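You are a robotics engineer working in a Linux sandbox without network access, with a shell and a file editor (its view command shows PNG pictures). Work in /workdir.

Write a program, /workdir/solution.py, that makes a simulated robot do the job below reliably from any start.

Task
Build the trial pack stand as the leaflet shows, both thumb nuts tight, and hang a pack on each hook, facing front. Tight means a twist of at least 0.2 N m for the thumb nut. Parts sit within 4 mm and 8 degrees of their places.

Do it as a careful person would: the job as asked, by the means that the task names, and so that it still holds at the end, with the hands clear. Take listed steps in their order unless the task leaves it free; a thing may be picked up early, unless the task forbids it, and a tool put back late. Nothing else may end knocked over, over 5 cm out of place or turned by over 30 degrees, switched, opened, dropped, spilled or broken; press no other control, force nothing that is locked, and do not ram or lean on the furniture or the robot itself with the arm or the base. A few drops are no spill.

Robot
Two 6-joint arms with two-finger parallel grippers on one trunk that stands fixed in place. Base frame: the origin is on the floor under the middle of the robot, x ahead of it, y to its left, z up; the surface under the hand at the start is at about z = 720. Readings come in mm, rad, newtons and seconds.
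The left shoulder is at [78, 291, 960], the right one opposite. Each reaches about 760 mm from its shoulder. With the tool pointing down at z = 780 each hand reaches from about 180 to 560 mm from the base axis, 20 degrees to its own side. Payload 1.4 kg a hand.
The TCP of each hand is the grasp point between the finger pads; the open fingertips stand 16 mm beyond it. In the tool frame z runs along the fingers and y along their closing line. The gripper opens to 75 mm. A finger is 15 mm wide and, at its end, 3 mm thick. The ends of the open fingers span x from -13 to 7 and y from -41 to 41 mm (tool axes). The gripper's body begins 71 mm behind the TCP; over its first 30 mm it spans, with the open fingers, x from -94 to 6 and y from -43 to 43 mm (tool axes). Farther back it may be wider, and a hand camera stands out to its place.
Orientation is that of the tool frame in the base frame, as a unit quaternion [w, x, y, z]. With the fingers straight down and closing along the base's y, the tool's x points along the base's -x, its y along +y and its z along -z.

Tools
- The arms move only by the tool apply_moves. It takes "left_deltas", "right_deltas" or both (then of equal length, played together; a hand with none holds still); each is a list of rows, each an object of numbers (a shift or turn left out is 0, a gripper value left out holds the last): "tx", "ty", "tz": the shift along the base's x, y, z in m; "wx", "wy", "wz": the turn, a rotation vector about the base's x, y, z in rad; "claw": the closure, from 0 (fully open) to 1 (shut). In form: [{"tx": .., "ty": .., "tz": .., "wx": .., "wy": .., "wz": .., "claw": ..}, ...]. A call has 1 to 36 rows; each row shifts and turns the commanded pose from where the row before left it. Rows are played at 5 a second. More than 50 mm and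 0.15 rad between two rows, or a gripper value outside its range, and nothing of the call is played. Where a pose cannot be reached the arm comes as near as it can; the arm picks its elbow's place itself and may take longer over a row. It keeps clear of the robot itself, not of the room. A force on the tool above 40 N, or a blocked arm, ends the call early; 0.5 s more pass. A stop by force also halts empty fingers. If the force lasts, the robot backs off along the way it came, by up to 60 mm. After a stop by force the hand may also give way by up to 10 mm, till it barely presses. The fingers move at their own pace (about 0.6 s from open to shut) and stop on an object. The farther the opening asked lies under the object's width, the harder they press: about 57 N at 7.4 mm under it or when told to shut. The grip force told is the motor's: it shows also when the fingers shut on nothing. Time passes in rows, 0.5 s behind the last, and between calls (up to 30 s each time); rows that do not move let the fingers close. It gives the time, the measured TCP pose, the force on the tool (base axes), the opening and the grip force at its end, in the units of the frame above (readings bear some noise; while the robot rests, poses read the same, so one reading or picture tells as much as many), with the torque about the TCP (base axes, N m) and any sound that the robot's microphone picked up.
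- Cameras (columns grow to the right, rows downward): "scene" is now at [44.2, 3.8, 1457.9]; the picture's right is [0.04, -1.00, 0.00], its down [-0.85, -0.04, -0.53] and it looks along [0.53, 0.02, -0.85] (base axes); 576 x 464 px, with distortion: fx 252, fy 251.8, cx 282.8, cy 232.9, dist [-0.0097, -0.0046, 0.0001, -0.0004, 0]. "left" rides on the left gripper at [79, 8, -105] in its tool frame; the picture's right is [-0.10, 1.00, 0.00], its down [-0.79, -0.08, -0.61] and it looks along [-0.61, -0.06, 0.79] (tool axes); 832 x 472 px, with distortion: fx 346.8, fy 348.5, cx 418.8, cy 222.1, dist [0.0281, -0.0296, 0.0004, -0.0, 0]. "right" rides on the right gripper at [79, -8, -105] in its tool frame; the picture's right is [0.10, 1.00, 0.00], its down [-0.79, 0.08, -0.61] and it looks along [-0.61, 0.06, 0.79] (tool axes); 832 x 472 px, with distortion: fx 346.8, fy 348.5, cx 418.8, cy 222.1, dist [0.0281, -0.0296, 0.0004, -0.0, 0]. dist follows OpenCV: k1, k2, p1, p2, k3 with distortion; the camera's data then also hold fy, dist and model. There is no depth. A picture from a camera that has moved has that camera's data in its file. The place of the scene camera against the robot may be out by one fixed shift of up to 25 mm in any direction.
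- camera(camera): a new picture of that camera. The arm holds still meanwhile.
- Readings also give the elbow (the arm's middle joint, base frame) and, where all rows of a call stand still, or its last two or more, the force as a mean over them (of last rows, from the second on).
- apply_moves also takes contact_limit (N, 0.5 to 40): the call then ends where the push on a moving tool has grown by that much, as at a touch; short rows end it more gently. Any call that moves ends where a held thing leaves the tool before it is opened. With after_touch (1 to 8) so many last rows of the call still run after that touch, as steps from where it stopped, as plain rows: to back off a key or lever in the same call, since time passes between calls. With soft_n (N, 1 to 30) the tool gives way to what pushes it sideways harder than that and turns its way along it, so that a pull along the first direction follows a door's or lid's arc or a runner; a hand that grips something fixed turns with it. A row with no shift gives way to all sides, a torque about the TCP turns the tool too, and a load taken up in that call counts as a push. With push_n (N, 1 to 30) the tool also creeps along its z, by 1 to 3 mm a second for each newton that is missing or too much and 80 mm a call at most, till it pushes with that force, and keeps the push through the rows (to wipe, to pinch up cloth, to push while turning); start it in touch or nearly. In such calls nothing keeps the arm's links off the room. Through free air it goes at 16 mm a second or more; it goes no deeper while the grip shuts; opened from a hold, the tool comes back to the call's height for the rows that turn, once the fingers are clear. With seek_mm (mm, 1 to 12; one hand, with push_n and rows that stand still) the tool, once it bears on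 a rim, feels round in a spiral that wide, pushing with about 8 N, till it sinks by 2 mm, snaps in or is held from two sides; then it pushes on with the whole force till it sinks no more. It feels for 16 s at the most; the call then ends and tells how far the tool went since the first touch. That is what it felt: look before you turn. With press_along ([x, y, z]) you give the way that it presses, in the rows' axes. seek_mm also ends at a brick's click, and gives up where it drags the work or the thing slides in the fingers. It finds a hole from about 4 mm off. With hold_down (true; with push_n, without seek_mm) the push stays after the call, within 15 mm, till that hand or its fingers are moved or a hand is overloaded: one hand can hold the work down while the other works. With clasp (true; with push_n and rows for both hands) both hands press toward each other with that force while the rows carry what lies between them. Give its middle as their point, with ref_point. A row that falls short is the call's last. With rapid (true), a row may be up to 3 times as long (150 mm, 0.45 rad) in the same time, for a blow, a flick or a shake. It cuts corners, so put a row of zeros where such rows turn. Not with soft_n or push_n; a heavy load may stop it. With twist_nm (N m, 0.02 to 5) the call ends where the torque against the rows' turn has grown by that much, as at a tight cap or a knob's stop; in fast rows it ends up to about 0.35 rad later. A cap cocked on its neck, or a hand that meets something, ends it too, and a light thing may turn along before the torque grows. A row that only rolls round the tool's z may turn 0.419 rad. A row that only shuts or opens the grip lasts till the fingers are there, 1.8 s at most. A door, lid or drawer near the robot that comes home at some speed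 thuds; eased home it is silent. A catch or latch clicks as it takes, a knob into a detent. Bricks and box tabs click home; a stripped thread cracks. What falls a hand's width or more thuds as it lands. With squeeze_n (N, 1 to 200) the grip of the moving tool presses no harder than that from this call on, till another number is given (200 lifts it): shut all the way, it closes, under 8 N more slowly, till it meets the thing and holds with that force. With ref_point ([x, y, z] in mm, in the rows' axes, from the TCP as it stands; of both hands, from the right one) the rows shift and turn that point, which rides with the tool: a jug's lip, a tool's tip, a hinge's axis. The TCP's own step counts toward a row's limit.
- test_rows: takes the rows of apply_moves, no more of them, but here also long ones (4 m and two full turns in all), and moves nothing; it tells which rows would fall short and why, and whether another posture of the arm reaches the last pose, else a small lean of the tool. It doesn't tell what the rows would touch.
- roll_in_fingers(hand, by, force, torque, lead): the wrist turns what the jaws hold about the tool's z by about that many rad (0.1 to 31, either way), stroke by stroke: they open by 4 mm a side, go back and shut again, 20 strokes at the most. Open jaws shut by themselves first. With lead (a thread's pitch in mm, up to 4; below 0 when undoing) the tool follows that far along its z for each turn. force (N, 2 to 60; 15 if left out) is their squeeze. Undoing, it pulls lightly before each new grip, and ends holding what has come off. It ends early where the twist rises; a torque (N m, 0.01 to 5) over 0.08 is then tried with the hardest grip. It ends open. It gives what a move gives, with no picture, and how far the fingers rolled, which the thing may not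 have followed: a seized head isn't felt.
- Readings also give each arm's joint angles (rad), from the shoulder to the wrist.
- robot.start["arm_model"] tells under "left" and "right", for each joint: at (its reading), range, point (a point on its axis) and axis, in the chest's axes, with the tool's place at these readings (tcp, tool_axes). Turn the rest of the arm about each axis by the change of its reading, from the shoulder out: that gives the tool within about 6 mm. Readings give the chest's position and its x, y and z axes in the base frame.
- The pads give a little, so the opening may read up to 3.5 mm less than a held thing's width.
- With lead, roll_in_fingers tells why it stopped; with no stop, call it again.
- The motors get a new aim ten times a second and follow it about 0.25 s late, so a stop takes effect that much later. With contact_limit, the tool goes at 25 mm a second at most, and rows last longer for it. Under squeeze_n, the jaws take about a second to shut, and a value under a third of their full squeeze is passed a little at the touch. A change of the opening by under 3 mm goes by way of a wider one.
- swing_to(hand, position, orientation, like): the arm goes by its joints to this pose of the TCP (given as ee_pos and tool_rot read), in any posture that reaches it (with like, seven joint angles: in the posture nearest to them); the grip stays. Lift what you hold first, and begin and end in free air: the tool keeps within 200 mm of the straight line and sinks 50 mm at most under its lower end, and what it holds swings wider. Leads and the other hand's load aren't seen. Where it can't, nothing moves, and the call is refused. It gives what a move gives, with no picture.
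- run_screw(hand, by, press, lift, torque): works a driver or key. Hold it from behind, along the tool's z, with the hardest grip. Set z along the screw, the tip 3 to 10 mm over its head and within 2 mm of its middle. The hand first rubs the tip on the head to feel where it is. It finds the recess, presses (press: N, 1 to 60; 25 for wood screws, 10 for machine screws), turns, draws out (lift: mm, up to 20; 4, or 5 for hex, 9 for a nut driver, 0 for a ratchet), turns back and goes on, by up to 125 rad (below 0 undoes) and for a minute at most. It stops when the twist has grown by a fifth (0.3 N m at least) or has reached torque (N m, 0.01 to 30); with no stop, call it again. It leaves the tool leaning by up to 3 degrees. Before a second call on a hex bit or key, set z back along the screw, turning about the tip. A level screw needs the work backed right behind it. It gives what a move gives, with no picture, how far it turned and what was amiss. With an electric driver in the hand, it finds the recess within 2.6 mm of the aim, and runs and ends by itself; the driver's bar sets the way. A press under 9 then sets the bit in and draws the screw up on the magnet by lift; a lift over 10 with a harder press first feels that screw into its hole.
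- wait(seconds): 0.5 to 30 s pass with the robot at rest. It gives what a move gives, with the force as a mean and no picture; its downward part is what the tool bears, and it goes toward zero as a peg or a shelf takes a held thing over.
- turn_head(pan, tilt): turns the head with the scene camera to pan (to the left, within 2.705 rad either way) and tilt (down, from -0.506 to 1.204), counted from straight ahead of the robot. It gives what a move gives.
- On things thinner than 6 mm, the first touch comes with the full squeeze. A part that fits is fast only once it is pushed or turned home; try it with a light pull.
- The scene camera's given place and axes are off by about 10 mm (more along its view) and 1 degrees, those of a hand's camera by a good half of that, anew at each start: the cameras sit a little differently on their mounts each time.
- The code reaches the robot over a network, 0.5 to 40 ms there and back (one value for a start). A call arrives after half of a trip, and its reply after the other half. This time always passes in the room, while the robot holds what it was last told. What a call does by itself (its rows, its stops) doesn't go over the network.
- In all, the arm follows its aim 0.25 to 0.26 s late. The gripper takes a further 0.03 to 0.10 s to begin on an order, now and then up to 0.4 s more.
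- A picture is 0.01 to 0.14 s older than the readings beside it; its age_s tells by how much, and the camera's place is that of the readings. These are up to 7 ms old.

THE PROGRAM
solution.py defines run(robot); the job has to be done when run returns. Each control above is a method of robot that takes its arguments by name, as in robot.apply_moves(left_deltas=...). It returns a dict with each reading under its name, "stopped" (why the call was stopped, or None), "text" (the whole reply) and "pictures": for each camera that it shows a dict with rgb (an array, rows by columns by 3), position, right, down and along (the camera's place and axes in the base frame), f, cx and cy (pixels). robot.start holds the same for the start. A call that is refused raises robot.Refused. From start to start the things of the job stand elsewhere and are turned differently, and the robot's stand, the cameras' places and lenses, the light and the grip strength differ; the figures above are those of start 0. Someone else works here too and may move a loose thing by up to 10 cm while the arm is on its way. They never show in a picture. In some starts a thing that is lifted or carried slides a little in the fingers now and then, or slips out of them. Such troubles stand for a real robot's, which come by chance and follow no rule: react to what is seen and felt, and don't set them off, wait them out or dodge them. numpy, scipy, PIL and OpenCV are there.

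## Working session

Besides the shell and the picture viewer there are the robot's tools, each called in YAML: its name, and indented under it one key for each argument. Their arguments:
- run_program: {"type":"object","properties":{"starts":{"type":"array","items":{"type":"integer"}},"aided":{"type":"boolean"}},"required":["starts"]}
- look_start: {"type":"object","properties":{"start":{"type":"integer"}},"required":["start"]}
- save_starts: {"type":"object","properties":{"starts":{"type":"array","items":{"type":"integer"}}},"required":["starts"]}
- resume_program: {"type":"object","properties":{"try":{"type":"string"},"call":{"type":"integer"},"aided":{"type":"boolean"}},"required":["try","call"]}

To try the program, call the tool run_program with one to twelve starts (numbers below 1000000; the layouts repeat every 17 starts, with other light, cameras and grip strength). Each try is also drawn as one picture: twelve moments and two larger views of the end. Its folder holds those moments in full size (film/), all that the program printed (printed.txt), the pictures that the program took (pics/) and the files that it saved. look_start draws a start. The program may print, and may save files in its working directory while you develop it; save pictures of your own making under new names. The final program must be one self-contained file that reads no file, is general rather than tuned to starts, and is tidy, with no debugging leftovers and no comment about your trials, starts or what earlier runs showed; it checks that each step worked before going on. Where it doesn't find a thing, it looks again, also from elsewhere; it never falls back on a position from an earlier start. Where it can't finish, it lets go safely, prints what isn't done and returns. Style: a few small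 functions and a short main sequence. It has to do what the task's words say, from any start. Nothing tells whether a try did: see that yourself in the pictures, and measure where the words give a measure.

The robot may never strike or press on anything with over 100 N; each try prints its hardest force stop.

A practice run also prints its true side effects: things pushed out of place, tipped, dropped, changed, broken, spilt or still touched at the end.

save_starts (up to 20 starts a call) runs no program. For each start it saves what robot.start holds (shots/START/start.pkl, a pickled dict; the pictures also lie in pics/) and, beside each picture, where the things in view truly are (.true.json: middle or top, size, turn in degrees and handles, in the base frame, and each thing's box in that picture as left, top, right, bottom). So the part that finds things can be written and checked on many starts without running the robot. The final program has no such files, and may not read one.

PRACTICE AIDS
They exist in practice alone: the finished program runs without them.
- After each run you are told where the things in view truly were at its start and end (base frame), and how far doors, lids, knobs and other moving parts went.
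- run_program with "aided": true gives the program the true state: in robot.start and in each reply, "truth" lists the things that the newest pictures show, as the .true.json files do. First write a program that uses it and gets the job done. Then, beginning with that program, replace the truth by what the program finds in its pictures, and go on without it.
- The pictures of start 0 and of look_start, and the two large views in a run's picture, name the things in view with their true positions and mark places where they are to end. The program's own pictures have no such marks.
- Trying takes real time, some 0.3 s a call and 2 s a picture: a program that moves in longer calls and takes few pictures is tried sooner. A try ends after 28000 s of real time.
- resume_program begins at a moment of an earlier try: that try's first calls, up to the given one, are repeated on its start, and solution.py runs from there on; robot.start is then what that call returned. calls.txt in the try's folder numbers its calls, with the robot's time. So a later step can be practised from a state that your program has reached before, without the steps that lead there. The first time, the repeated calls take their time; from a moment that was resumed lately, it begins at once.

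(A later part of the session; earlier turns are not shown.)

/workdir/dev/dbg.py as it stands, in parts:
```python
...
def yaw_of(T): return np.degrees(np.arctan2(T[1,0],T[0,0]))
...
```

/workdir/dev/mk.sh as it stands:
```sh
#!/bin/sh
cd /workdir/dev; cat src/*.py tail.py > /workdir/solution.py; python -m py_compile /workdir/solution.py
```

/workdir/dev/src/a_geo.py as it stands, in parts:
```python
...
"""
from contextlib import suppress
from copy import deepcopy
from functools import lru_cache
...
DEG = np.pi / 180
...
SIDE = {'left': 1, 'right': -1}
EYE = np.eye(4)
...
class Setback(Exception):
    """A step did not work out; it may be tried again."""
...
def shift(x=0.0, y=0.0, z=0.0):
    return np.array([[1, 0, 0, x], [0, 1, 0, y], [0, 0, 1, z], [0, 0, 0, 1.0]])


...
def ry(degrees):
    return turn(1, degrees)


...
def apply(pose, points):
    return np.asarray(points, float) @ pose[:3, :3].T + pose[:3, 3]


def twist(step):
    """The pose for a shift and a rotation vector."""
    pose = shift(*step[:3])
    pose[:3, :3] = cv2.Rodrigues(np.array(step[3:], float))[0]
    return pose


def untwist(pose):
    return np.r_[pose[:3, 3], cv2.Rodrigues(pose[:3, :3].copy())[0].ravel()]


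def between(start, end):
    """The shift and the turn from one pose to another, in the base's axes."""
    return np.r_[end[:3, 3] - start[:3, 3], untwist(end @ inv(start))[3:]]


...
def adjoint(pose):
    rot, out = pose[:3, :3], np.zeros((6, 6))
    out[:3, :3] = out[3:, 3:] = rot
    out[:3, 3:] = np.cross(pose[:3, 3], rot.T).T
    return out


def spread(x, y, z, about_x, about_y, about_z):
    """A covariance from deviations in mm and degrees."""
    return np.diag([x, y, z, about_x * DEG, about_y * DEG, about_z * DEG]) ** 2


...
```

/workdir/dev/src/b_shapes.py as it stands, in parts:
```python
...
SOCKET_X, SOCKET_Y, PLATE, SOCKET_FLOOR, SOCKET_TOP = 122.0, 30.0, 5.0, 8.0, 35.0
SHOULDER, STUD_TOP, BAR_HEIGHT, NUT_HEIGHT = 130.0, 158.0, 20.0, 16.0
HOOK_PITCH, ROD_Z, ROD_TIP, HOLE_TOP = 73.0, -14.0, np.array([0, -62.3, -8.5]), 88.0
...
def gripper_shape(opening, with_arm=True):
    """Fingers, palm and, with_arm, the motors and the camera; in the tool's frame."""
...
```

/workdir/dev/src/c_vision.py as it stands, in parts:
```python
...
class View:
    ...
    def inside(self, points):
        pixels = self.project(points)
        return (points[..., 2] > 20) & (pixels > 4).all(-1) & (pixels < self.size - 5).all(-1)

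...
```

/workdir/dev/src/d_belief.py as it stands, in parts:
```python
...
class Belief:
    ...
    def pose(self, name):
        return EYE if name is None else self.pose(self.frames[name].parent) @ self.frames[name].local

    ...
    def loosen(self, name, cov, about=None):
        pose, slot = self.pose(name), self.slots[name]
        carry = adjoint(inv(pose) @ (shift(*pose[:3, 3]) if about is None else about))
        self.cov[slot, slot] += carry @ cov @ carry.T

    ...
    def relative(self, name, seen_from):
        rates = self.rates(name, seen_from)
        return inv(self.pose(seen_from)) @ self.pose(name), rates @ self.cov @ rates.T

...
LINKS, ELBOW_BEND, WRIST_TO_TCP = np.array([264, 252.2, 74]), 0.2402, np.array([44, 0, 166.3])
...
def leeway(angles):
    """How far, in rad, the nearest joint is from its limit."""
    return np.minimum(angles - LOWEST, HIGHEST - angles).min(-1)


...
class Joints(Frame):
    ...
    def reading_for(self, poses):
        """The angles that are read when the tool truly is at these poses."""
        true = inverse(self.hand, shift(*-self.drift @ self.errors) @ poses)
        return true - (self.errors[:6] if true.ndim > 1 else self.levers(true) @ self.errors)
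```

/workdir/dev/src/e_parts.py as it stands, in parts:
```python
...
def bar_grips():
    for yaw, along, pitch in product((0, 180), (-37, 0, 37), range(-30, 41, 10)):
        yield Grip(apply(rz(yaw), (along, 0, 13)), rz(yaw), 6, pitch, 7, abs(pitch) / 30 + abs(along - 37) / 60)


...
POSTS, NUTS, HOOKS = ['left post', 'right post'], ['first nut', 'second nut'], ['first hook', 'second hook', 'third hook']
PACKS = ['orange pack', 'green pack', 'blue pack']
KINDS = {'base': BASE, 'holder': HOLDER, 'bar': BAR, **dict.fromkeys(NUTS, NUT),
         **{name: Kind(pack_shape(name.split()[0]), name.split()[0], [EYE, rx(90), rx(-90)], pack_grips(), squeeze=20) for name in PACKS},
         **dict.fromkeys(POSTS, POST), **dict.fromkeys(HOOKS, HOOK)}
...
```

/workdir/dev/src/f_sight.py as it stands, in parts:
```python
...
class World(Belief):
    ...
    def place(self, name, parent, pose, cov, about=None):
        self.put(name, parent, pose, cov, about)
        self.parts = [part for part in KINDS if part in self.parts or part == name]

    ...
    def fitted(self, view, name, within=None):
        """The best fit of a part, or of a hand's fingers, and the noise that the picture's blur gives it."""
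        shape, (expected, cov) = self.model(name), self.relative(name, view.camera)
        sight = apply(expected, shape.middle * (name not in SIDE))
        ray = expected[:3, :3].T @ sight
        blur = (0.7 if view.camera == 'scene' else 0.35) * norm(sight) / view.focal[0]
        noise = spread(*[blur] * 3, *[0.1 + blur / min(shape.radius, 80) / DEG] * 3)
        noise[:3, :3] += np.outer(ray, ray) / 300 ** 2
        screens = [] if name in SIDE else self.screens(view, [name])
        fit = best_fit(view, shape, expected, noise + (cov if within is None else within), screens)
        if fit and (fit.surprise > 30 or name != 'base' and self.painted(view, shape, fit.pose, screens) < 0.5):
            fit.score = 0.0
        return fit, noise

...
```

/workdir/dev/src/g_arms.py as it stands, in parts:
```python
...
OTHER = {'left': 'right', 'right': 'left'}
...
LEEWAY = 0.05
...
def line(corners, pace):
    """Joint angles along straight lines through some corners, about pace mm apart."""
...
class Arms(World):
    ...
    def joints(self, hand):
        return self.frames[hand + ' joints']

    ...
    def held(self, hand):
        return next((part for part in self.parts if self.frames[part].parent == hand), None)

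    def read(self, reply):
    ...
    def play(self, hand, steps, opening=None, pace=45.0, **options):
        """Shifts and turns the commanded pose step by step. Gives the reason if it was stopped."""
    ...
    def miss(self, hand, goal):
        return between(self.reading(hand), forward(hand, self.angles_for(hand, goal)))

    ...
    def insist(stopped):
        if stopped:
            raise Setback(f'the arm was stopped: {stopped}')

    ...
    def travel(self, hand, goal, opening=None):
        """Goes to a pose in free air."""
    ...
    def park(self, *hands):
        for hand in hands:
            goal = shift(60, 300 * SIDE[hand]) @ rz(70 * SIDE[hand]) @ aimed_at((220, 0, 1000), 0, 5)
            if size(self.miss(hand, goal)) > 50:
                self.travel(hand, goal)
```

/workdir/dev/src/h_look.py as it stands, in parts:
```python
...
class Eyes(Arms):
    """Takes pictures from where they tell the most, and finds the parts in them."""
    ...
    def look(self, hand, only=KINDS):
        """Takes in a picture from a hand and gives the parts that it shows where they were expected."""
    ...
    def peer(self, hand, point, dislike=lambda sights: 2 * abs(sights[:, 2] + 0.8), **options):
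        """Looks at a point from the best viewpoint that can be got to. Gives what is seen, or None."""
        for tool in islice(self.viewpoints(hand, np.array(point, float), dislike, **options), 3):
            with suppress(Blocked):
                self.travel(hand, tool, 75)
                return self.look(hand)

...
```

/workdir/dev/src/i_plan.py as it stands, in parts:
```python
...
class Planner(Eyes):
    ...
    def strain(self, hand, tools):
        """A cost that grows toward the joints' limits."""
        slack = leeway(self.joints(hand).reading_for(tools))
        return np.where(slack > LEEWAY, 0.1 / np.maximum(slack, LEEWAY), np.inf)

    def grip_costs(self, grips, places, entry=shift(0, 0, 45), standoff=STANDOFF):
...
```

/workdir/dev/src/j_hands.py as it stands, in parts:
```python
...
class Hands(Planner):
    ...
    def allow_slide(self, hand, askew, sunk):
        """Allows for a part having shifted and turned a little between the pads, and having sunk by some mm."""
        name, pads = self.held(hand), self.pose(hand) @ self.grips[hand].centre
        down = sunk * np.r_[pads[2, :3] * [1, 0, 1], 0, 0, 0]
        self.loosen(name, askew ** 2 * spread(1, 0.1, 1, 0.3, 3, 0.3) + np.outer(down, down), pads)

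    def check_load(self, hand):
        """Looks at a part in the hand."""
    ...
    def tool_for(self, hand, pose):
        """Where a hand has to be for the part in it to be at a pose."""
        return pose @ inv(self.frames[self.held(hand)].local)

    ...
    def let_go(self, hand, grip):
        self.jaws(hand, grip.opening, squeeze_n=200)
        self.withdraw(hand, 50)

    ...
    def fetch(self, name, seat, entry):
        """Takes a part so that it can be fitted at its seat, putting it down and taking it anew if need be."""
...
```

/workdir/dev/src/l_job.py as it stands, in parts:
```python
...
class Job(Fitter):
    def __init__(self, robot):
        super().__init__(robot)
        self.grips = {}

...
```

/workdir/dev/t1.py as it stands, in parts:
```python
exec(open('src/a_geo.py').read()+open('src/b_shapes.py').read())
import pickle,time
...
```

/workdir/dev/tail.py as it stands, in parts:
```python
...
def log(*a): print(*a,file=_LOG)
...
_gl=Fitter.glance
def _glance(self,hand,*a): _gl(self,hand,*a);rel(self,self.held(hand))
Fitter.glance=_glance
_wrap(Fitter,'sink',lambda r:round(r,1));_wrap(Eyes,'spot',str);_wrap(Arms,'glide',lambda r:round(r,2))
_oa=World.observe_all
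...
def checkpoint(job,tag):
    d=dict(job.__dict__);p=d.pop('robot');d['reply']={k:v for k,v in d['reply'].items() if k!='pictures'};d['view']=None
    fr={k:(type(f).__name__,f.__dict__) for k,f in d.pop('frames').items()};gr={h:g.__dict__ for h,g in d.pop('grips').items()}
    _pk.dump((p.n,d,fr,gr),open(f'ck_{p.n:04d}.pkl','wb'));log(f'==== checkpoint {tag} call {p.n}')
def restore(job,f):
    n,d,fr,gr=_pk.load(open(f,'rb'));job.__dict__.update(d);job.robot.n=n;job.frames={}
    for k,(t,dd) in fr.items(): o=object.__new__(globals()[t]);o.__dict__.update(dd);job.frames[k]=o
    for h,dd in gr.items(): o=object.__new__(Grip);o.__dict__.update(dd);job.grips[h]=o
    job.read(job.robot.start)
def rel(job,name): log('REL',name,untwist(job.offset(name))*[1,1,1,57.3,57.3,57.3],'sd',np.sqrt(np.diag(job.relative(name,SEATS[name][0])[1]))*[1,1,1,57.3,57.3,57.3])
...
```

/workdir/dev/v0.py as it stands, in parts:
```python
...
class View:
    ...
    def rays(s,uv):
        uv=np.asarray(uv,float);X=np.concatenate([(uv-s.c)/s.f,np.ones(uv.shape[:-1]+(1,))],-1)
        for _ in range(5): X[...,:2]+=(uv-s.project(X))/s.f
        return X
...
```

```bash
cd /workdir/dev; cp -r src bak/src_0940; python3 - <<'E'
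import re
def sub(f,a,b):
    s=open(f).read();assert s.count(a)==1,(f,a,s.count(a));open(f,'w').write(s.replace(a,b))
sub('src/f_sight.py',"""        sight = apply(expected, shape.middle * (name not in SIDE))
        ray = expected[:3, :3].T @ sight
        blur = (0.7 if view.camera == 'scene' else 0.35) * norm(sight) / view.focal[0]
        noise = spread(*[blur] * 3, *[0.1 + blur / min(shape.radius, 80) / DEG] * 3)
        noise[:3, :3] += np.outer(ray, ray) / 300 ** 2
""","""        points = apply(expected, shape.points)
        middle = np.average(shape.points, 0, (view.inside(points) + 1e-6) / (points ** 2).sum(1)) * (name not in SIDE)
        ray = middle - inv(expected)[:3, 3]
        blur = (0.7 if view.camera == 'scene' else 0.35) * norm(ray) / view.focal[0]
        noise = spread(*[blur] * 3, *[0.1 + blur / min(shape.radius, 80) / DEG] * 3)
        noise[:3, :3] += np.outer(ray, ray) / 300 ** 2
        noise = adjoint(shift(*middle)) @ noise @ adjoint(shift(*middle)).T
""")
sub('src/i_plan.py','''        """A cost that grows toward the joints' limits."""
        slack = leeway(self.joints(hand).reading_for(tools))
        return np.where(slack > LEEWAY, 0.1 / np.maximum(slack, LEEWAY), np.inf)
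''','''        """A cost that grows toward the joints' limits and as the arm is stretched, which makes it unsteady."""
        angles = self.joints(hand).reading_for(tools)
        slack, bend = leeway(angles), np.clip(angles[..., 2] - ELBOW_BEND, 0.1, np.pi / 2)
        return np.where(slack > LEEWAY, 0.1 / np.maximum(slack, LEEWAY) + 2 / np.sin(bend) - 2, np.inf)
''')
sub('src/e_parts.py',"abs(pitch) / 30 + abs(along - 37) / 60","abs(pitch) / 60 + abs(along) / 100")
sub('src/a_geo.py',"from contextlib import suppress\n","from collections import namedtuple\nfrom contextlib import suppress\n")
E
cat > src/k_fit.py <<'E'
# ---------------------------------------------------------------- fitting parts together

SEATS = {**{name: ('base', shift(x, SOCKET_Y, SOCKET_FLOOR)) for name, x in zip(POSTS, (-SOCKET_X, SOCKET_X))},
         'bar': ('base', shift(0, SOCKET_Y, SOCKET_FLOOR + SHOULDER)),
         **{name: (post, shift(0, 0, SHOULDER + BAR_HEIGHT)) for name, post in zip(NUTS, POSTS)},
         **{name: ('bar', shift(x, 0, BAR_HEIGHT)) for name, x in zip(HOOKS, (-HOOK_PITCH, 0, HOOK_PITCH))},
         **{name: (hook, shift(0, -30, ROD_Z + 3.3 - HOLE_TOP)) for name, hook in zip(PACKS, HOOKS)}}
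ASIDE = [(0, 0), (0, 0), (0, 0), (1, 0), (-1, 0), (0, 1), (0, -1), (0, 0), (1, 1), (-1, -1), (1, -1), (-1, 1)]

# A point of a held part, the point of another part that it has to meet, and how the held part leans meanwhile.
Mate = namedtuple('Mate', 'name point target mouth lean', defaults=[EYE])


def finished(name, base):
    """The pose that a part has in the finished stand."""
    return base if name == 'base' else finished(SEATS[name][0], base) @ SEATS[name][1]


def seated(name):
    return Mate(name, (0, 0, 0), SEATS[name][0], SEATS[name][1][:3, 3])


class Fitter(Hands):
    """Leads a held part into its seat while the other hand's camera watches."""

    def seat(self, name):
        return self.pose(SEATS[name][0]) @ SEATS[name][1]

    def offset(self, name):
        return inv(self.seat(name)) @ self.pose(name)

    def apart(self, mate):
        """Where the held point is against the one it has to meet, in the seat's axes."""
        way = apply(self.pose(mate.name), mate.point) - apply(self.pose(mate.target), mate.mouth)
        return way @ self.seat(mate.name)[:3, :3]

    def doubt(self, mate):
        """The level direction in which a mate is least well known, and the deviation in it."""
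        carry = self.pose(mate.name)[:2, :3] @ adjoint(shift(*-np.array(mate.point)))[:3]
        variances, directions = np.linalg.eigh(carry @ self.relative(mate.name, mate.target)[1] @ carry.T)
        return np.r_[directions[:, 1], 0], np.sqrt(variances[1])

    def bring(self, name, entry):
        """Gets a part and holds it at an offset from its seat."""
        hand = self.fetch(name, self.seat(name), entry)
        self.travel(hand, self.tool_for(hand, self.seat(name) @ shift(0, 0, 15) @ entry))
        self.check_load(hand)
        return hand

    def watch(self, hand, mate):
        """Has the other hand look at a mate from the side, across the direction that is least well known."""
        gripper, witness = gripper_shape(round(self.grips[hand].opening)), OTHER[hand]
        avoid = [(gripper, self.tool_for(hand, self.seat(mate.name)) @ shift(0, 0, -back)) for back in (0, 50)]
        for _ in range(3):
            point, (axis, deviation) = apply(self.pose(mate.target), mate.mouth), self.doubt(mate)
            if deviation < 0.6 and self.watched == mate[:4]:
                return
            self.allow_slide(hand, 0.05, 6)
            seen = self.peer(witness, point, lambda rays: 3 * abs(rays[:, 2] + 0.4) + 5 * (rays @ axis) ** 2,
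                             backs=(50, 80, 120, 170), avoid=avoid)
            if seen is None:
                raise Setback(f'the seat of the {mate.name} cannot be looked at')
            if mate.name not in seen:
                self.check_load(hand)
            self.watched = mate[:4]

    def glance(self, hand, askew=0.1):
        """Takes in another picture from the watching hand."""
        name = self.held(hand)
        self.allow_slide(hand, askew, 2)
        if name not in self.look(OTHER[hand], ['base', 'bar', *POSTS, name, SEATS[name][0]]):
            self.check_load(hand)

    def steer(self, hand, mate, way, gain, **options):
        """Moves the held point by a way in the seat's axes, and turns the part about it if it is well out of line."""
        seat, point = self.seat(mate.name), apply(self.pose(mate.name), mate.point)
        askew = between(self.pose(mate.name), seat @ mate.lean)[3:]
        askew *= gain * max(0, 1 - 0.6 * DEG / norm(askew))
        goal = shift(*point + seat[:3, :3] @ way) @ twist(np.r_[0, 0, 0, askew]) @ shift(*-point) @ self.pose(hand)
        self.insist(self.play(hand, [self.miss(hand, goal)], **options))

    def sink(self, hand, mate, height, aside=(0, 0), gain=0.5, press=7.0):
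        """Lowers the held point to a height in even steps, which keep the joints' friction steady.
        Ends early when the hand trails its command by press mm; gives how far it trails."""
        behind = 0.0
        while (apart := self.apart(mate))[2] > height + 1.5 and behind < press:
            self.steer(hand, mate, np.r_[gain * (aside - apart[:2]), -3.5], gain)
            behind += 3.5 + self.apart(mate)[2] - apart[2]
        return max(0, behind)

    def engage(self, hand, mate, lift=18.0, enough=lambda: False):
        """Gets the held point past the mouth. If it bears on a rim instead, the hand lifts it and tries again."""
        for aside in ASIDE:
            self.watch(hand, mate)
            self.sink(hand, mate, 6, aside, gain=0.7, press=20)
            self.glance(hand)
            behind = self.sink(hand, mate, -7, aside)
            self.glance(hand, 0.4)
            if self.apart(mate)[2] < -3.5:
                return
            if mate.target in POSTS:
                self.loosen(mate.target, spread(0, 0, 0, 0.5, 0.5, 0))
            self.steer(hand, mate, (*aside, lift + behind) - self.apart(mate), 1, pace=8)
            self.glance(hand, 0.3)
            if enough():
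                return
        raise Setback(f'the {mate.name} does not go into its seat')

    def release(self, hand, play):
        """Lets a part go in its seat, where it has some play, and looks at it from both hands."""
        name = self.held(hand)
        self.place(name, SEATS[name][0], self.seat(name), play, self.seat(name))
        self.let_go(hand, self.grips[hand])
        self.watched = None
        return name in self.look(hand) | self.look(OTHER[hand])

    def fit_post(self, name):
        hand = self.bring(name, shift(0, 0, 42))
        self.engage(hand, seated(name)._replace(mouth=(*SEATS[name][1][:2, 3], SOCKET_TOP + 1)))
        self.sink(hand, seated(name), 3)
        self.release(hand, spread(0.4, 0.4, 6, 0.7, 0.7, 1.5))
        self.park(OTHER[hand])

    def fit_bar(self):
        """Sets one eye over its stud, then the other."""
        hand = self.bring('bar', shift(0, 0, 42))
        checkpoint(self, 'bar above')
        eyes = [Mate('bar', (x, 0, 0), post, (0, 0, STUD_TOP)) for x, post in zip((-SOCKET_X, SOCKET_X), POSTS)][::SIDE[hand]]
        for _ in range(4):
            waiting = [eye for eye in eyes if self.apart(eye)[2] > -2.5]
            if waiting:
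                lean = ry(np.sign(waiting[0].point[0]) * (4 if waiting == eyes else -3))
                self.engage(hand, waiting[0]._replace(lean=lean), 18 if waiting == eyes else 8)
        self.sink(hand, seated('bar'), 2, gain=0.7)
        self.glance(hand)
        self.release(hand, spread(2, 2, 3, 1.5, 1, 1))
        self.park(OTHER[hand])


E
sed -i 's/        self.grips = {}/        self.grips, self.watched = {}, None/' src/l_job.py
python3 - <<'E'
s=open('/workdir/dev/tail.py').read()
s=s.replace("""def _glance(self,hand,*a): _gl(self,hand,*a);rel(self,self.held(hand))
Fitter.glance=_glance
""","""def _glance(self,hand,*a): _gl(self,hand,*a);_mate(self,'GLANCE')
Fitter.glance=_glance
def _mate(self,tag):
    m=getattr(self,'_m',None)
    if m: log('  ',tag,self.apart(m),untwist(self.offset(m.name))[3:]/DEG,'sd %.2f'%self.doubt(m)[1])
_st=Fitter.steer;_wa=Fitter.watch;_pe=Eyes.peer
def _steer(self,hand,mate,*a,**k): self._m=mate;_st(self,hand,mate,*a,**k);_mate(self,' step')
def _watch(self,hand,mate,*a,**k): self._m=mate;_wa(self,hand,mate,*a,**k)
def _peer(self,hand,point,*a,**k):
    r=_pe(self,hand,point,*a,**k)
    if r is not None:
        d=point-self.pose(hand+' camera')[:3,3];log('   ray az %.0f el %.0f d %.0f'%(np.arctan2(d[1],d[0])/DEG,np.arcsin(d[2]/norm(d))/DEG,norm(d)))
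        if self.held(OTHER[hand]): _mate(self,'WATCH')
    return r
Fitter.steer=_steer;Fitter.watch=_watch;Eyes.peer=_peer
""").replace("d['view']=None","d['view']=d['_m']=d['watched']=None")
open('/workdir/dev/tail.py','w').write(s)
E
cat > script.py <<'E'
restore(job,'/workdir/runs/022_start2/ck_0239.pkl')
for n in POSTS: job.place(n,'base',job.seat(n),spread(.4,.4,.3,.5,.5,1.5),job.seat(n))
job.fit_bar();rel(job,'bar')
for name in POSTS: rel(job,name)
checkpoint(job,'bar')
E
./mk.sh
```

```text
(no output)
```

resume_program:
  try: "022_start2"
  call: 239

```text
start 2: the program ran to its end; ended at 559 s after 238 calls; force stops 0; side effects: hooks bar is still touched; picture: runs/029_start2/film.png
truly, at the start (base frame, mm): stand base middle [598.0, 98.0, 739.0], turned -93.0 degrees; stand post middle [608.0, -122.0, 809.0], turned -75.0 degrees; stand post middle [629.0, -199.0, 809.0], turned -75.0 degrees; crossbar middle [412.0, 43.0, 731.0], turned -89.0 degrees; display hook middle [514.0, -135.0, 755.0], turned -75.0 degrees; vitamin d pack middle [614.0, 373.0, 767.0], turned -100.0 degrees; display hook middle [528.0, -185.0, 755.0], turned -75.0 degrees; probiotic pack middle [410.0, 213.0, 767.0], turned -5.0 degrees; display hook middle [542.0, -235.0, 755.0], turned -75.0 degrees; melatonin pack middle [477.0, 252.0, 767.0], turned 174.0 degrees; thumb nut middle [351.0, 219.0, 728.0], turned 6.0 degrees; thumb nut middle [351.0, 29.0, 728.0], turned 71.0 degrees; magnesium bottle middle [375.0, -425.0, 764.0], turned -80.0 degrees; biotin bottle middle [405.0, -340.0, 758.0], turned -105.0 degrees; turmeric bottle middle [465.0, -425.0, 763.0], turned -65.0 degrees; brown carton left bottom flap middle [395.0, -580.0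, 728.0], turned to 0.0 degrees (shut 90.0, open 0.0)
truly, at the end (base frame, mm): stand base middle [438.0, 34.0, 739.0], turned -87.0 degrees; stand post middle [460.0, 157.0, 807.0], turned 3.0 degrees; stand post middle [475.0, -86.0, 807.0], turned -87.0 degrees; crossbar middle [462.0, 45.0, 916.0], turned -85.0 degrees; display hook middle [514.0, -135.0, 755.0], turned -74.0 degrees; vitamin d pack middle [614.0, 373.0, 767.0], turned -100.0 degrees; display hook middle [528.0, -185.0, 755.0], turned -74.0 degrees; probiotic pack middle [512.0, 469.0, 767.0], turned 18.0 degrees; display hook middle [542.0, -235.0, 755.0], turned -74.0 degrees; melatonin pack middle [541.0, 329.0, 767.0], turned -112.0 degrees; thumb nut middle [351.0, 219.0, 728.0], turned 6.0 degrees; thumb nut middle [346.0, -193.0, 728.0], turned 163.0 degrees; parts holder middle [560.0, -176.0, 742.0], turned -74.0 degrees; leaflet middle [793.0, -31.0, 853.0], turned -86.0 degrees; ginkgo bottle middle [505.0, -340.0, 761.0], turned -90.0 degrees; biotin bottle middle [405.0, -340.0, 758.0], turned -105.0 degrees
truly, parts that move: brown carton left bottom flap turns from 90 (shut) to 0 (open) degrees: 0 at the start, 0 to 0 on the way, 0 at the end
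FAILED Setback('the bar does not go into its seat')
calls 477 time 328
```

```bash
cd /workdir/dev; ./lg 029 . 110 | grep -v ' sink \|^ ->' | head -120
```

```text
#239 bring bar [ 0. 0. 42.]
#239 fetch bar [465.8 35.1 858.9] [ 0. 0. 42.]
#239 plan bar [ 0.1 0.1 42. ]
#239 grasp bar left grip(p30 w6 b7)
#239 travel right [ 135.2 -506.7 1000. ]
#240 travel left [352.5 345.5 795.5] 
 #242 left grep:73 barb:63 blup:86 orap:-
 #246 left grep:76 barb:65
#254 check_load left
 #255 left grep:72 barb:66
#255 travel left [466. 38.4 936. ]
#257 check_load left
 #258 left holh:79 basb:82 barb:79 sech:75 firh:74 rigp:81
==== checkpoint bar above call 258
#258 engage left 
#258 watch left 
#258 travel right [350.9 128. 933.3] 
 #260 right blup:78 barb:90 lefp:71
 ray az 17 el -8 d 249
 WATCH [-3.3 -0.5 31. ] [ 0. -0.2 0.1] sd 1.89
#260 travel right [351.6 127.3 933.4] 
 #262 right blup:77 barb:91 lefp:71
 ray az 17 el -7 d 244
 WATCH [-3.2 -0.6 31.1] [ 0. -0.2 0.1] sd 1.83
#262 travel right [351.7 127.4 933.4] 
 #264 right blup:75 barb:91 lefp:72
 ray az 17 el -8 d 244
 WATCH [-3.2 -0.8 31.2] [ 0. -0.2 0.1] sd 1.78
 #273 right barb:92 lefp:73
 GLANCE [-0.2 -0.7 4.5] [ 0.2 -3.4 0.1] sd 1.61
 #278 right barb:87 lefp:73
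 GLANCE [ 0.1 -0.8 0.4] [0.1 0. 0.1] sd 4.56
 #280 right barb:89 lefp:72
 GLANCE [-0.1 -2.3 13.6] [-0.5 -3.4 -0. ] sd 4.13
#280 watch left 
#280 travel right [345.9 40.1 940.2] 
 #282 right barb:93 lefp:66
 ray az 47 el -8 d 299
 WATCH [-0.4 -0.6 14. ] [-0.4 -3.2 0.1] sd 2.42
#282 travel right [301.1 114.1 940.4] 
 #284 right barb:87 lefp:68 rigp:68
 ray az 17 el -7 d 298
 WATCH [-1.1 -0. 15.4] [-0.5 -3.1 0.1] sd 2.01
#284 travel right [343.6 39.5 940.7] 
 #286 right barb:91 lefp:58
 ray az 47 el -8 d 302
 WATCH [-1. 0. 14.3] [-0.5 -3.1 0.2] sd 1.78
 #290 right barb:94 lefp:60
 GLANCE [0. 0.5 7.5] [-0.4 -3.5 -0. ] sd 1.64
 #295 right barb:86 lefp:60
 GLANCE [-0.7 -0.3 0.6] [-0.2 -0.9 0.2] sd 1.58
 #297 right barb:93 lefp:60
 GLANCE [ 0.3 0.8 12.6] [-0. -3.2 0.1] sd 2.15
#297 watch left 
#297 travel right [300.7 114. 940.7] 
 #299 right barb:90 lefp:75 rigp:67
 ray az 17 el -8 d 302
 WATCH [-0.2 1.3 13.1] [-0. -3.2 -0. ] sd 1.72
#299 travel right [352.6 127.5 934.5] 
 #301 right blup:76 barb:89 lefp:72
 ray az 18 el -8 d 246
 WATCH [ 0.2 1.2 12.8] [-0. -3.3 0. ] sd 1.62
#301 travel right [343.4 39.9 940.9] 
 #303 right barb:90 lefp:65
 ray az 47 el -7 d 294
 WATCH [ 0.5 0.9 13.2] [-0. -3.3 0. ] sd 1.43
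 #307 right barb:94 lefp:66
 GLANCE [-0.6 -0.6 5.3] [-0.2 -3.5 0.1] sd 1.34
 #312 right barb:89 lefp:67
 GLANCE [-0.5 0.9 0.6] [ 0.2 -0.9 0.1] sd 1.30
 #314 right barb:91 lefp:65
 GLANCE [-1.3 -0.2 15.6] [-0.1 -2.9 -0. ] sd 1.90
#314 watch left 
#314 travel right [353. 128. 934.] 
 #316 right blup:75 barb:90 lefp:77
 ray az 18 el -8 d 246
 WATCH [-1.5 0.1 15.5] [-0. -2.9 -0.1] sd 1.58
#316 travel right [353. 127.8 934. ] 
 #318 right blup:64 barb:88 lefp:76
 ray az 17 el -8 d 246
 WATCH [-0.4 -2.1 15.9] [-0.1 -2.9 -0. ] sd 4.37
#318 travel right [345.6 40.9 940.5] 
 #320 right barb:93 lefp:65
 ray az 46 el -8 d 298
 WATCH [-0.3 -1.3 16.3] [-0.1 -2.8 -0.1] sd 2.93
 #325 right barb:94 lefp:65
 GLANCE [ 0.9 -0.5 5. ] [ 0.1 -3.5 0.1] sd 2.61
 #330 right barb:88 lefp:66
 GLANCE [ 0.8 -0.2 1.3] [0.3 0.2 0.1] sd 2.47
 #332 right barb:91 lefp:65
 GLANCE [ 1. 0.6 13.2] [-0.6 -3. -0.1] sd 2.81
#332 watch left 
#332 travel right [335.9 85.4 981.3] 
 #334 right barb:74 lefp:83
 ray az 31 el -22 d 302
 WATCH [ 1.6 0.2 14.4] [-0.6 -2.9 0. ] sd 2.15
#334 travel right [336.5 86.2 980.9] 
 #336 right barb:76 lefp:84
 ray az 31 el -23 d 299
 WATCH [ 1.5 -2.6 15.2] [-0.6 -2.9 0. ] sd 4.42
#336 travel right [339.3 86.1 980.5] 
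 #338 right barb:81 lefp:85
 ray az 32 el -23 d 299
 WATCH [ 1.5 -3.5 16.5] [-0.6 -2.9 0. ] sd 3.57
 #343 right barb:75 lefp:83
 GLANCE [-0.4 -0.9 4.5] [-0.1 -3.3 0.1] sd 3.14
 #349 right barb:77 lefp:85
 GLANCE [0.9 1. 3.6] [ 1.5 0.3 -0.3] sd 3.77
 #351 right barb:75 lefp:84
 GLANCE [-1.9 1.4 14.5] [-0.3 -2.3 -0.4] sd 3.39
#351 watch left 
#351 travel right [340.7 88.1 979.5] 
 #353 right barb:76 lefp:84
 ray az 32 el -22 d 302
 WATCH [-1.2 1.5 14.6] [-0.3 -2.3 -0.3] sd 3.15
#353 travel right [340.5 88.6 979.4] 
 #355 right barb:77 lefp:80
 ray az 32 el -23 d 299
 WATCH [-1.7 1.6 14.8] [-0.3 -2.2 -0.3] sd 2.94
#355 travel right [340.5 88.2 979.3] 
```

```bash
cd /workdir/dev; grep ' step\|GLANCE' ../runs/029_start2/log.txt | sed 's/  */ /g' | head -64 | cut -c1-60 | paste - - ; grep -c step ../runs/029_start2/log.txt; tail -30 ../runs/029_start2/log.txt | grep -i 'bar\|post' | cut -c1-120
```

```text
 step [-1.4 -0.8 26.4] [-0.1 -1.9 0.1] sd 1.76	 step [-1. -0.4 22.9] [-0.1 -2.6 0. ] sd 1.74
 step [-0.8 -1.2 19.9] [-0. -3.3 -0. ] sd 1.73	 step [-0.5 -0.3 18.3] [ 0.1 -3.4 0.1] sd 1.73
 step [-0.1 0. 15. ] [ 0.3 -3.5 0.1] sd 1.71	 step [ 0.1 0.2 12.6] [ 0.3 -3.5 0.1] sd 1.70
 step [-0.6 0. 8.8] [ 0.3 -3.5 0.1] sd 1.68	 step [-0.1 -0.4 4.9] [ 0.2 -3.5 0.1] sd 1.66
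 GLANCE [-0.2 -0.7 4.5] [ 0.2 -3.4 0.1] sd 1.61	 step [ 0. -0.4 1.5] [ 0.3 -3.4 0. ] sd 1.59
 step [ 0.2 0.5 -1.1] [ 0.4 -3.5 0. ] sd 1.58	 step [ 0.5 -0.2 -5.4] [ 0.5 -3.6 0. ] sd 1.57
 step [-0.6 0.6 -7.8] [ 0.2 -3.3 0.1] sd 1.56	 GLANCE [ 0.1 -0.8 0.4] [0.1 0. 0.1] sd 4.56
 step [ 1.1 -0.7 14.2] [-0.5 -3.6 -0. ] sd 5.14	 GLANCE [-0.1 -2.3 13.6] [-0.5 -3.4 -0. ] sd 4.13
 step [-1. -0.2 13.1] [-0.6 -3.1 0.1] sd 1.77	 step [-0.8 -0.3 8.5] [-0.6 -3.4 -0.1] sd 1.75
 step [0. 0.4 6.5] [-0.4 -3.6 -0.1] sd 1.74	 GLANCE [0. 0.5 7.5] [-0.4 -3.5 -0. ] sd 1.64
 step [0.2 0.6 3.9] [-0.4 -3.5 -0.1] sd 1.62	 step [-0.4 -0.6 -0.1] [-0.5 -3.5 -0. ] sd 1.60
 step [-0.1 -0.3 -3.4] [-0.2 -3.7 0.2] sd 1.59	 step [ 0.1 -0.2 -6.2] [-0.1 -3.8 0.2] sd 1.58
 GLANCE [-0.7 -0.3 0.6] [-0.2 -0.9 0.2] sd 1.58	 step [ 0.2 0.8 13.7] [-0. -3.4 -0. ] sd 2.27
 GLANCE [ 0.3 0.8 12.6] [-0. -3.2 0.1] sd 2.15	 step [-0.6 -1.2 10. ] [-0.3 -3.2 0. ] sd 1.43
 step [-0.5 -0.7 8.1] [-0.1 -3.3 0.1] sd 1.43	 step [-0.6 -0.7 4.2] [-0.2 -3.5 0.1] sd 1.41
 GLANCE [-0.6 -0.6 5.3] [-0.2 -3.5 0.1] sd 1.34	 step [-0.5 0. 2. ] [ 0.1 -3.6 0. ] sd 1.33
 step [0.7 0.9 0. ] [ 0.2 -3.7 -0.1] sd 1.33	 step [ 0.8 0.3 -3.5] [ 0.1 -3.7 0. ] sd 1.32
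 step [ 0.2 1.1 -6.3] [ 0.3 -3.7 0. ] sd 1.31	 GLANCE [-0.5 0.9 0.6] [ 0.2 -0.9 0.1] sd 1.30
 step [-1.2 -0.3 16.5] [-0.1 -3.1 -0. ] sd 2.09	 GLANCE [-1.3 -0.2 15.6] [-0.1 -2.9 -0. ] sd 1.90
 step [ 0.2 -2. 14.2] [-0.5 -3.2 -0. ] sd 2.90	 step [ 0.8 -1. 10.6] [-0.1 -3.4 0.1] sd 2.86
 step [0.8 0.1 8.1] [-0. -3.5 0.1] sd 2.83	 step [ 0.9 -0.4 4. ] [ 0.1 -3.5 0.1] sd 2.78
 GLANCE [ 0.9 -0.5 5. ] [ 0.1 -3.5 0.1] sd 2.61	 step [ 1.6 -0.4 1.6] [ 0. -3.5 0.1] sd 2.58
 step [1.7 0.3 0.2] [ 0.1 -3.5 0.1] sd 2.56	 step [ 1.4 0.2 -3.6] [ 0.3 -3.7 0.2] sd 2.52
 step [ 1.5 -0.1 -8.2] [ 0.3 -3.7 0.1] sd 2.48	 GLANCE [ 0.8 -0.2 1.3] [0.3 0.2 0.1] sd 2.47
 step [ 0.9 1. 14.1] [-0.6 -3.3 -0.1] sd 3.03	 GLANCE [ 1. 0.6 13.2] [-0.6 -3. -0.1] sd 2.81
 step [-0. -2.6 13.6] [-0.4 -3.3 -0.1] sd 3.53	 step [-1.4 -0.8 11.4] [-0.4 -3.3 -0.1] sd 3.49
 step [-1. -0.1 8.9] [-0.5 -3.2 -0.1] sd 3.45	 step [-0.7 -0.3 3.2] [-0.1 -3.5 0. ] sd 3.37
 GLANCE [-0.4 -0.9 4.5] [-0.1 -3.3 0.1] sd 3.14	 step [-1.4 -0.6 2.7] [-0.2 -3.3 0.2] sd 3.11
 step [-1.1 -0.4 0.9] [ 0.1 -3.4 0.2] sd 3.09	 step [-1.6 -0.4 -2.4] [ 0.2 -3.4 0.2] sd 3.04
 step [-0.9 -0.5 -5.1] [ 0.3 -3.5 0.2] sd 3.01	 step [ 0.8 0.3 -8. ] [ 0.4 -4.2 0.1] sd 2.97
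 GLANCE [0.9 1. 3.6] [ 1.5 0.3 -0.3] sd 3.77	 step [-2.8 0.8 15.3] [-0.3 -2.7 -0.4] sd 4.13
 GLANCE [-1.9 1.4 14.5] [-0.3 -2.3 -0.4] sd 3.39	 step [-0.1 -0.5 12.9] [-0.5 -3. -0. ] sd 2.75
111
  !! engage the bar does not go into its seat
  File "solution.py", line 1722, in fit_bar
<run_path>.Setback: the bar does not go into its seat
  bar          on left       [464.4  41.1 916.3] -86.7 tilt 2.8 True
  left post    on base       [461.9 158.6 806.6] -87.5 tilt 0.1 True
  right post   on base       [472.6 -88.1 808.1] -86.9 tilt 0.6 True
```

View /workdir/runs/029_start2/ov_0278.jpg

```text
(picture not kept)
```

```bash
cd /workdir/dev; cat >> tail.py <<'E'
def cmp(job,*names):
    TN={'stand base':['base'],'parts holder':['holder'],'crossbar':['bar'],'thumb nut':NUTS,'stand post':POSTS,'display hook':HOOKS,'vitamin d pack':PACKS[:1],'probiotic pack':PACKS[1:2],'melatonin pack':PACKS[2:]}
    for n in names:
        T=job.pose(n);m=apply(T,KINDS[n].shape.middle)
        c=[t for t in job.robot.truth if n in TN.get(t['name'],[])]
        if c:
            t=min(c,key=lambda t:norm(m-t['centre']));log('   TRUE',n,t['centre'],t.get('yaw'),t.get('tilt'),'err',m-t['centre'],round(yaw_of(T),1))
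E
cat > script.py <<'E'
restore(job,'/workdir/runs/029_start2/ck_0258.pkl')
job.look('left');log([t for t in robot.truth if t['name']=='crossbar']);cmp(job,'base','bar',*POSTS)
m=Mate('bar',(-122,0,0),POSTS[0],(0,0,158))
job.watch('left',m);cmp(job,'base','bar',*POSTS)
job.sink('left',m,6);job.glance('left');cmp(job,'base','bar',*POSTS)
job.look('left');cmp(job,'base','bar',*POSTS)
m=Mate('bar',(122,0,0),POSTS[1],(0,0,158))
job.watch('left',m);cmp(job,'base','bar',*POSTS)
job.look('left');cmp(job,'base','bar',*POSTS)
E
./mk.sh
```

```text
(no output)
```

resume_program:
  try: "029_start2"
  call: 258
  aided: true

```text
start 2: the program ran to its end; ended at 393 s after 22 calls; force stops 0; side effects: hooks bar is still touched; picture: runs/030_start2/film.png
truly, at the start (base frame, mm): stand base middle [598.0, 98.0, 739.0], turned -93.0 degrees; stand post middle [608.0, -122.0, 809.0], turned -75.0 degrees; stand post middle [629.0, -199.0, 809.0], turned -75.0 degrees; crossbar middle [412.0, 43.0, 731.0], turned -89.0 degrees; display hook middle [514.0, -135.0, 755.0], turned -75.0 degrees; vitamin d pack middle [614.0, 373.0, 767.0], turned -100.0 degrees; display hook middle [528.0, -185.0, 755.0], turned -75.0 degrees; probiotic pack middle [410.0, 213.0, 767.0], turned -5.0 degrees; display hook middle [542.0, -235.0, 755.0], turned -75.0 degrees; melatonin pack middle [477.0, 252.0, 767.0], turned 174.0 degrees; thumb nut middle [351.0, 219.0, 728.0], turned 6.0 degrees; thumb nut middle [351.0, 29.0, 728.0], turned 71.0 degrees; magnesium bottle middle [375.0, -425.0, 764.0], turned -80.0 degrees; biotin bottle middle [405.0, -340.0, 758.0], turned -105.0 degrees; turmeric bottle middle [465.0, -425.0, 763.0], turned -65.0 degrees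; brown carton left bottom flap middle [395.0, -580.0, 728.0], turned to 0.0 degrees (shut 90.0, open 0.0)
truly, at the end (base frame, mm): stand base middle [438.0, 34.0, 739.0], turned -87.0 degrees; stand post middle [461.0, 157.0, 807.0], turned 3.0 degrees; stand post middle [475.0, -86.0, 807.0], turned -87.0 degrees; crossbar middle [467.0, 40.0, 905.0], turned -87.0 degrees; display hook middle [514.0, -135.0, 755.0], turned -74.0 degrees; vitamin d pack middle [614.0, 373.0, 767.0], turned -100.0 degrees; display hook middle [528.0, -185.0, 755.0], turned -74.0 degrees; probiotic pack middle [512.0, 469.0, 767.0], turned 18.0 degrees; display hook middle [542.0, -235.0, 755.0], turned -74.0 degrees; melatonin pack middle [541.0, 329.0, 767.0], turned -112.0 degrees; thumb nut middle [351.0, 219.0, 728.0], turned 6.0 degrees; thumb nut middle [346.0, -193.0, 728.0], turned 163.0 degrees; parts holder middle [560.0, -176.0, 742.0], turned -74.0 degrees; biotin bottle middle [405.0, -340.0, 758.0], turned -105.0 degrees; leaflet middle [793.0, -31.0, 853.0], turned -86.0 degrees; ginkgo bottle middle [505.0, -340.0, 761.0], turned -90.0 degrees
truly, parts that move: brown carton left bottom flap turns from 90 (shut) to 0 (open) degrees: 0 at the start, 0 to 0 on the way, 0 at the end
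calls 280 time 69
```

```bash
cd /workdir/dev; ./lg 030 . 330 | grep -v ' sink \|^ ->\|step\|travel' | head -70
```

```text
 #259 left holh:80 basb:82 barb:72 sech:74 firh:74 rigp:81
[{'name': 'crossbar', 'centre': [468.0, 42.0, 927.0], 'size': [262.0, 18.0, 23.0], 'yaw': -86.0, 'tilt': 1, 'foot_top_z': [913.0, 940.0]}]
 TRUE base [438.0, 34.0, 739.0] -87.0 0 err [-2.4 -1.1 -0.4] -86.6
 TRUE bar [468.0, 42.0, 927.0] -86.0 1 err [-1.3 -4.9 -0.2] -86.4
 TRUE left post [461.0, 157.0, 807.0] 3.0 0 err [-2.5 -0.3 0.6] -86.6
 TRUE right post [475.0, -86.0, 807.0] -87.0 0 err [-2.1 -0.9 1.3] -86.5
#259 watch left 
 #261 right blup:79 barb:92 lefp:68
 ray az 17 el -8 d 248
 WATCH [-2.8 0.9 27.3] [ 0.1 -0.4 0. ] sd 2.20
 #263 right barb:93 lefp:61
 ray az 46 el -8 d 298
 WATCH [-2.9 0.4 27.7] [ 0.1 -0.3 0.1] sd 1.77
 #265 right barb:93 lefp:64
 ray az 46 el -7 d 299
 WATCH [-2.8 0.4 27.8] [ 0. -0.3 0.1] sd 1.68
 TRUE base [438.0, 34.0, 739.0] -87.0 0 err [-2.5 -1.1 -0.4] -86.6
 TRUE bar [469.0, 41.0, 926.0] -87.0 1 err [-1.4 -3.6 0.9] -86.5
 TRUE left post [461.0, 157.0, 807.0] 3.0 0 err [-1.9 -0.7 0.7] -86.5
 TRUE right post [475.0, -86.0, 807.0] -87.0 0 err [-2.2 -0.9 1.3] -86.5
 #272 right barb:92 lefp:63
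 GLANCE [-0.9 -1.5 7.4] [-0.4 0. -0. ] sd 1.52
 TRUE base [438.0, 34.0, 739.0] -87.0 0 err [-2.5 -1.1 -0.4] -86.6
 TRUE bar [467.0, 40.0, 905.0] -87.0 1 err [-1.4 -4.8 0.7] -86.7
 TRUE left post [461.0, 157.0, 807.0] 3.0 0 err [-1.9 -0.7 0.7] -86.6
 TRUE right post [475.0, -86.0, 807.0] -87.0 0 err [-2.2 -0.9 1.3] -86.5
 #273 left holh:80 basb:84 barb:64 sech:72 firh:79 rigp:85
 TRUE base [438.0, 34.0, 739.0] -87.0 0 err [-2.5 -1.1 -0.4] -86.6
 TRUE bar [467.0, 40.0, 905.0] -87.0 1 err [-1.3 -4.6 0.5] -86.7
 TRUE left post [461.0, 157.0, 807.0] 3.0 0 err [-1.9 -0.7 0.6] -86.6
 TRUE right post [475.0, -86.0, 807.0] -87.0 0 err [-2.2 -0.9 1.3] -86.5
#273 watch left 
 #275 right barb:74 holh:73 lefp:63 rigp:80 thih:76 sech:74 firh:86
 ray az 3 el -23 d 245
 WATCH [-3.3 -0.8 7.3] [-0.3 0. -0.2] sd 0.73
 #277 right basb:89 barb:74 rigp:60 lefp:82
 ray az 94 el -24 d 170
 WATCH [-5.5 -2. 5.7] [-0.3 -0. -0.2] sd 3.29
 #279 right barb:76 holh:74 lefp:68 rigp:86 thih:76 sech:72 firh:82
 ray az 3 el -22 d 247
 WATCH [-4.3 -1.4 9.1] [-0.4 -0. -0.1] sd 1.28
 TRUE base [438.0, 34.0, 739.0] -87.0 0 err [-2.4 -1.2 -0.4] -86.6
 TRUE bar [467.0, 40.0, 905.0] -87.0 1 err [-1.1 -3.1 1. ] -86.7
 TRUE left post [461.0, 157.0, 807.0] 3.0 0 err [-1.8 -0.6 0.6] -86.4
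 TRUE right post [475.0, -86.0, 807.0] -87.0 0 err [-1.3 -2.4 -0.3] -86.1
 #280 left holh:79 basb:84 barb:58 sech:72 firh:73 rigp:90
 TRUE base [438.0, 34.0, 739.0] -87.0 0 err [-2.4 -1.2 -0.4] -86.6
 TRUE bar [467.0, 40.0, 905.0] -87.0 1 err [-1.1 -3.1 0.8] -86.7
 TRUE left post [461.0, 157.0, 807.0] 3.0 0 err [-1.8 -0.6 0.6] -86.4
 TRUE right post [475.0, -86.0, 807.0] -87.0 0 err [-1.8 -2.4 -0.2] -86.0
 bar on left [465.9 36.9 905.8] -86.7 tilt 0.6 True
 left post on base [459.2 156.4 807.6] -86.4 tilt 0.5 True
 right post on base [473.2 -88.4 806.8] -86.0 tilt 0.8 True
```

```bash
cd /workdir/dev; ls ../runs/030_start2/pics | tr '\n' ' '; python3 - <<'E'
import cv2,numpy as np
R='../runs/030_start2/'
import glob
fs=sorted(glob.glob(R+'pics/*right.png'));print(fs)
ims=[]
for f,o in zip(fs,(261,263,265,272,275,277,279)):
    pass
a=cv2.imread(R+'ov_0272.jpg');b=cv2.imread(R+'ov_0277.jpg');c=cv2.imread(R+'ov_0279.jpg');d=cv2.imread(R+'ov_0280.jpg')
cv2.imwrite('/tmp/a.png',np.vstack([np.hstack([a,b]),np.hstack([c,d])]))
E
```

```text
297_left.json 297_left.png 298_left.json 298_left.png 301_right.json 301_right.png 303_right.json 303_right.png 305_right.json 305_right.png 312_right.json 312_right.png 313_left.json 313_left.png 315_right.json 315_right.png 317_right.json 317_right.png 320_right.json 320_right.png 321_left.json 321_left.png ['../runs/030_start2/pics/301_right.png', '../runs/030_start2/pics/303_right.png', '../runs/030_start2/pics/305_right.png', '../runs/030_start2/pics/312_right.png', '../runs/030_start2/pics/315_right.png', '../runs/030_start2/pics/317_right.png', '../runs/030_start2/pics/320_right.png']
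```

View /tmp/a.png

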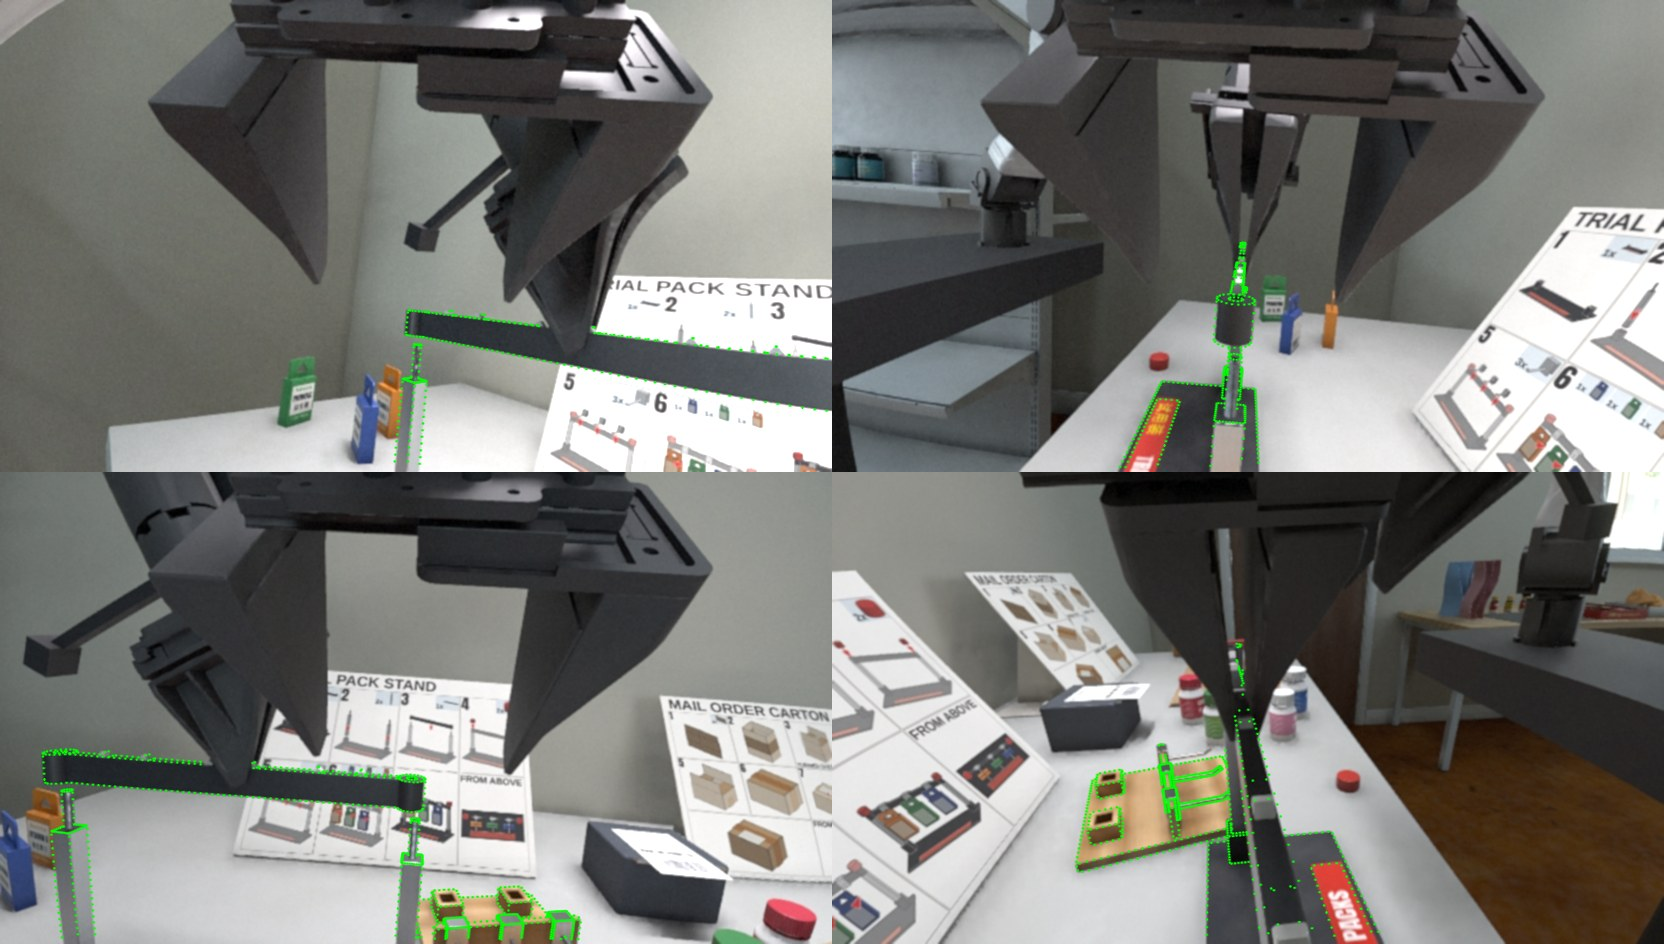

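```bash
cd /workdir/dev; python3 - <<'E'
import cv2,numpy as np
R='../runs/030_start2/'
def crop(im,x,y,w=60,h=70,s=6): return cv2.resize(im[y-h//2:y+h//2,x-w//2:x+w//2],None,fx=s,fy=s,interpolation=cv2.INTER_CUBIC)
rows=[[],[]]
for raw,ov,x,y in(('312_right',272,420,340),('320_right',279,62,310),('320_right',279,410,335),('317_right',277,402,335)):
    a=cv2.imread(R+f'pics/{raw}.png')[::-1,::-1];a=(255*(a/255.)**.6).astype(np.uint8);b=cv2.imread(R+f'ov_{ov:04d}.jpg')
    rows[0].append(crop(a,x,y));rows[1].append(crop(b,x,y))
cv2.imwrite('/tmp/a.png',np.vstack([np.hstack(r) for r in rows]))
E
```

```text
(no output)
```

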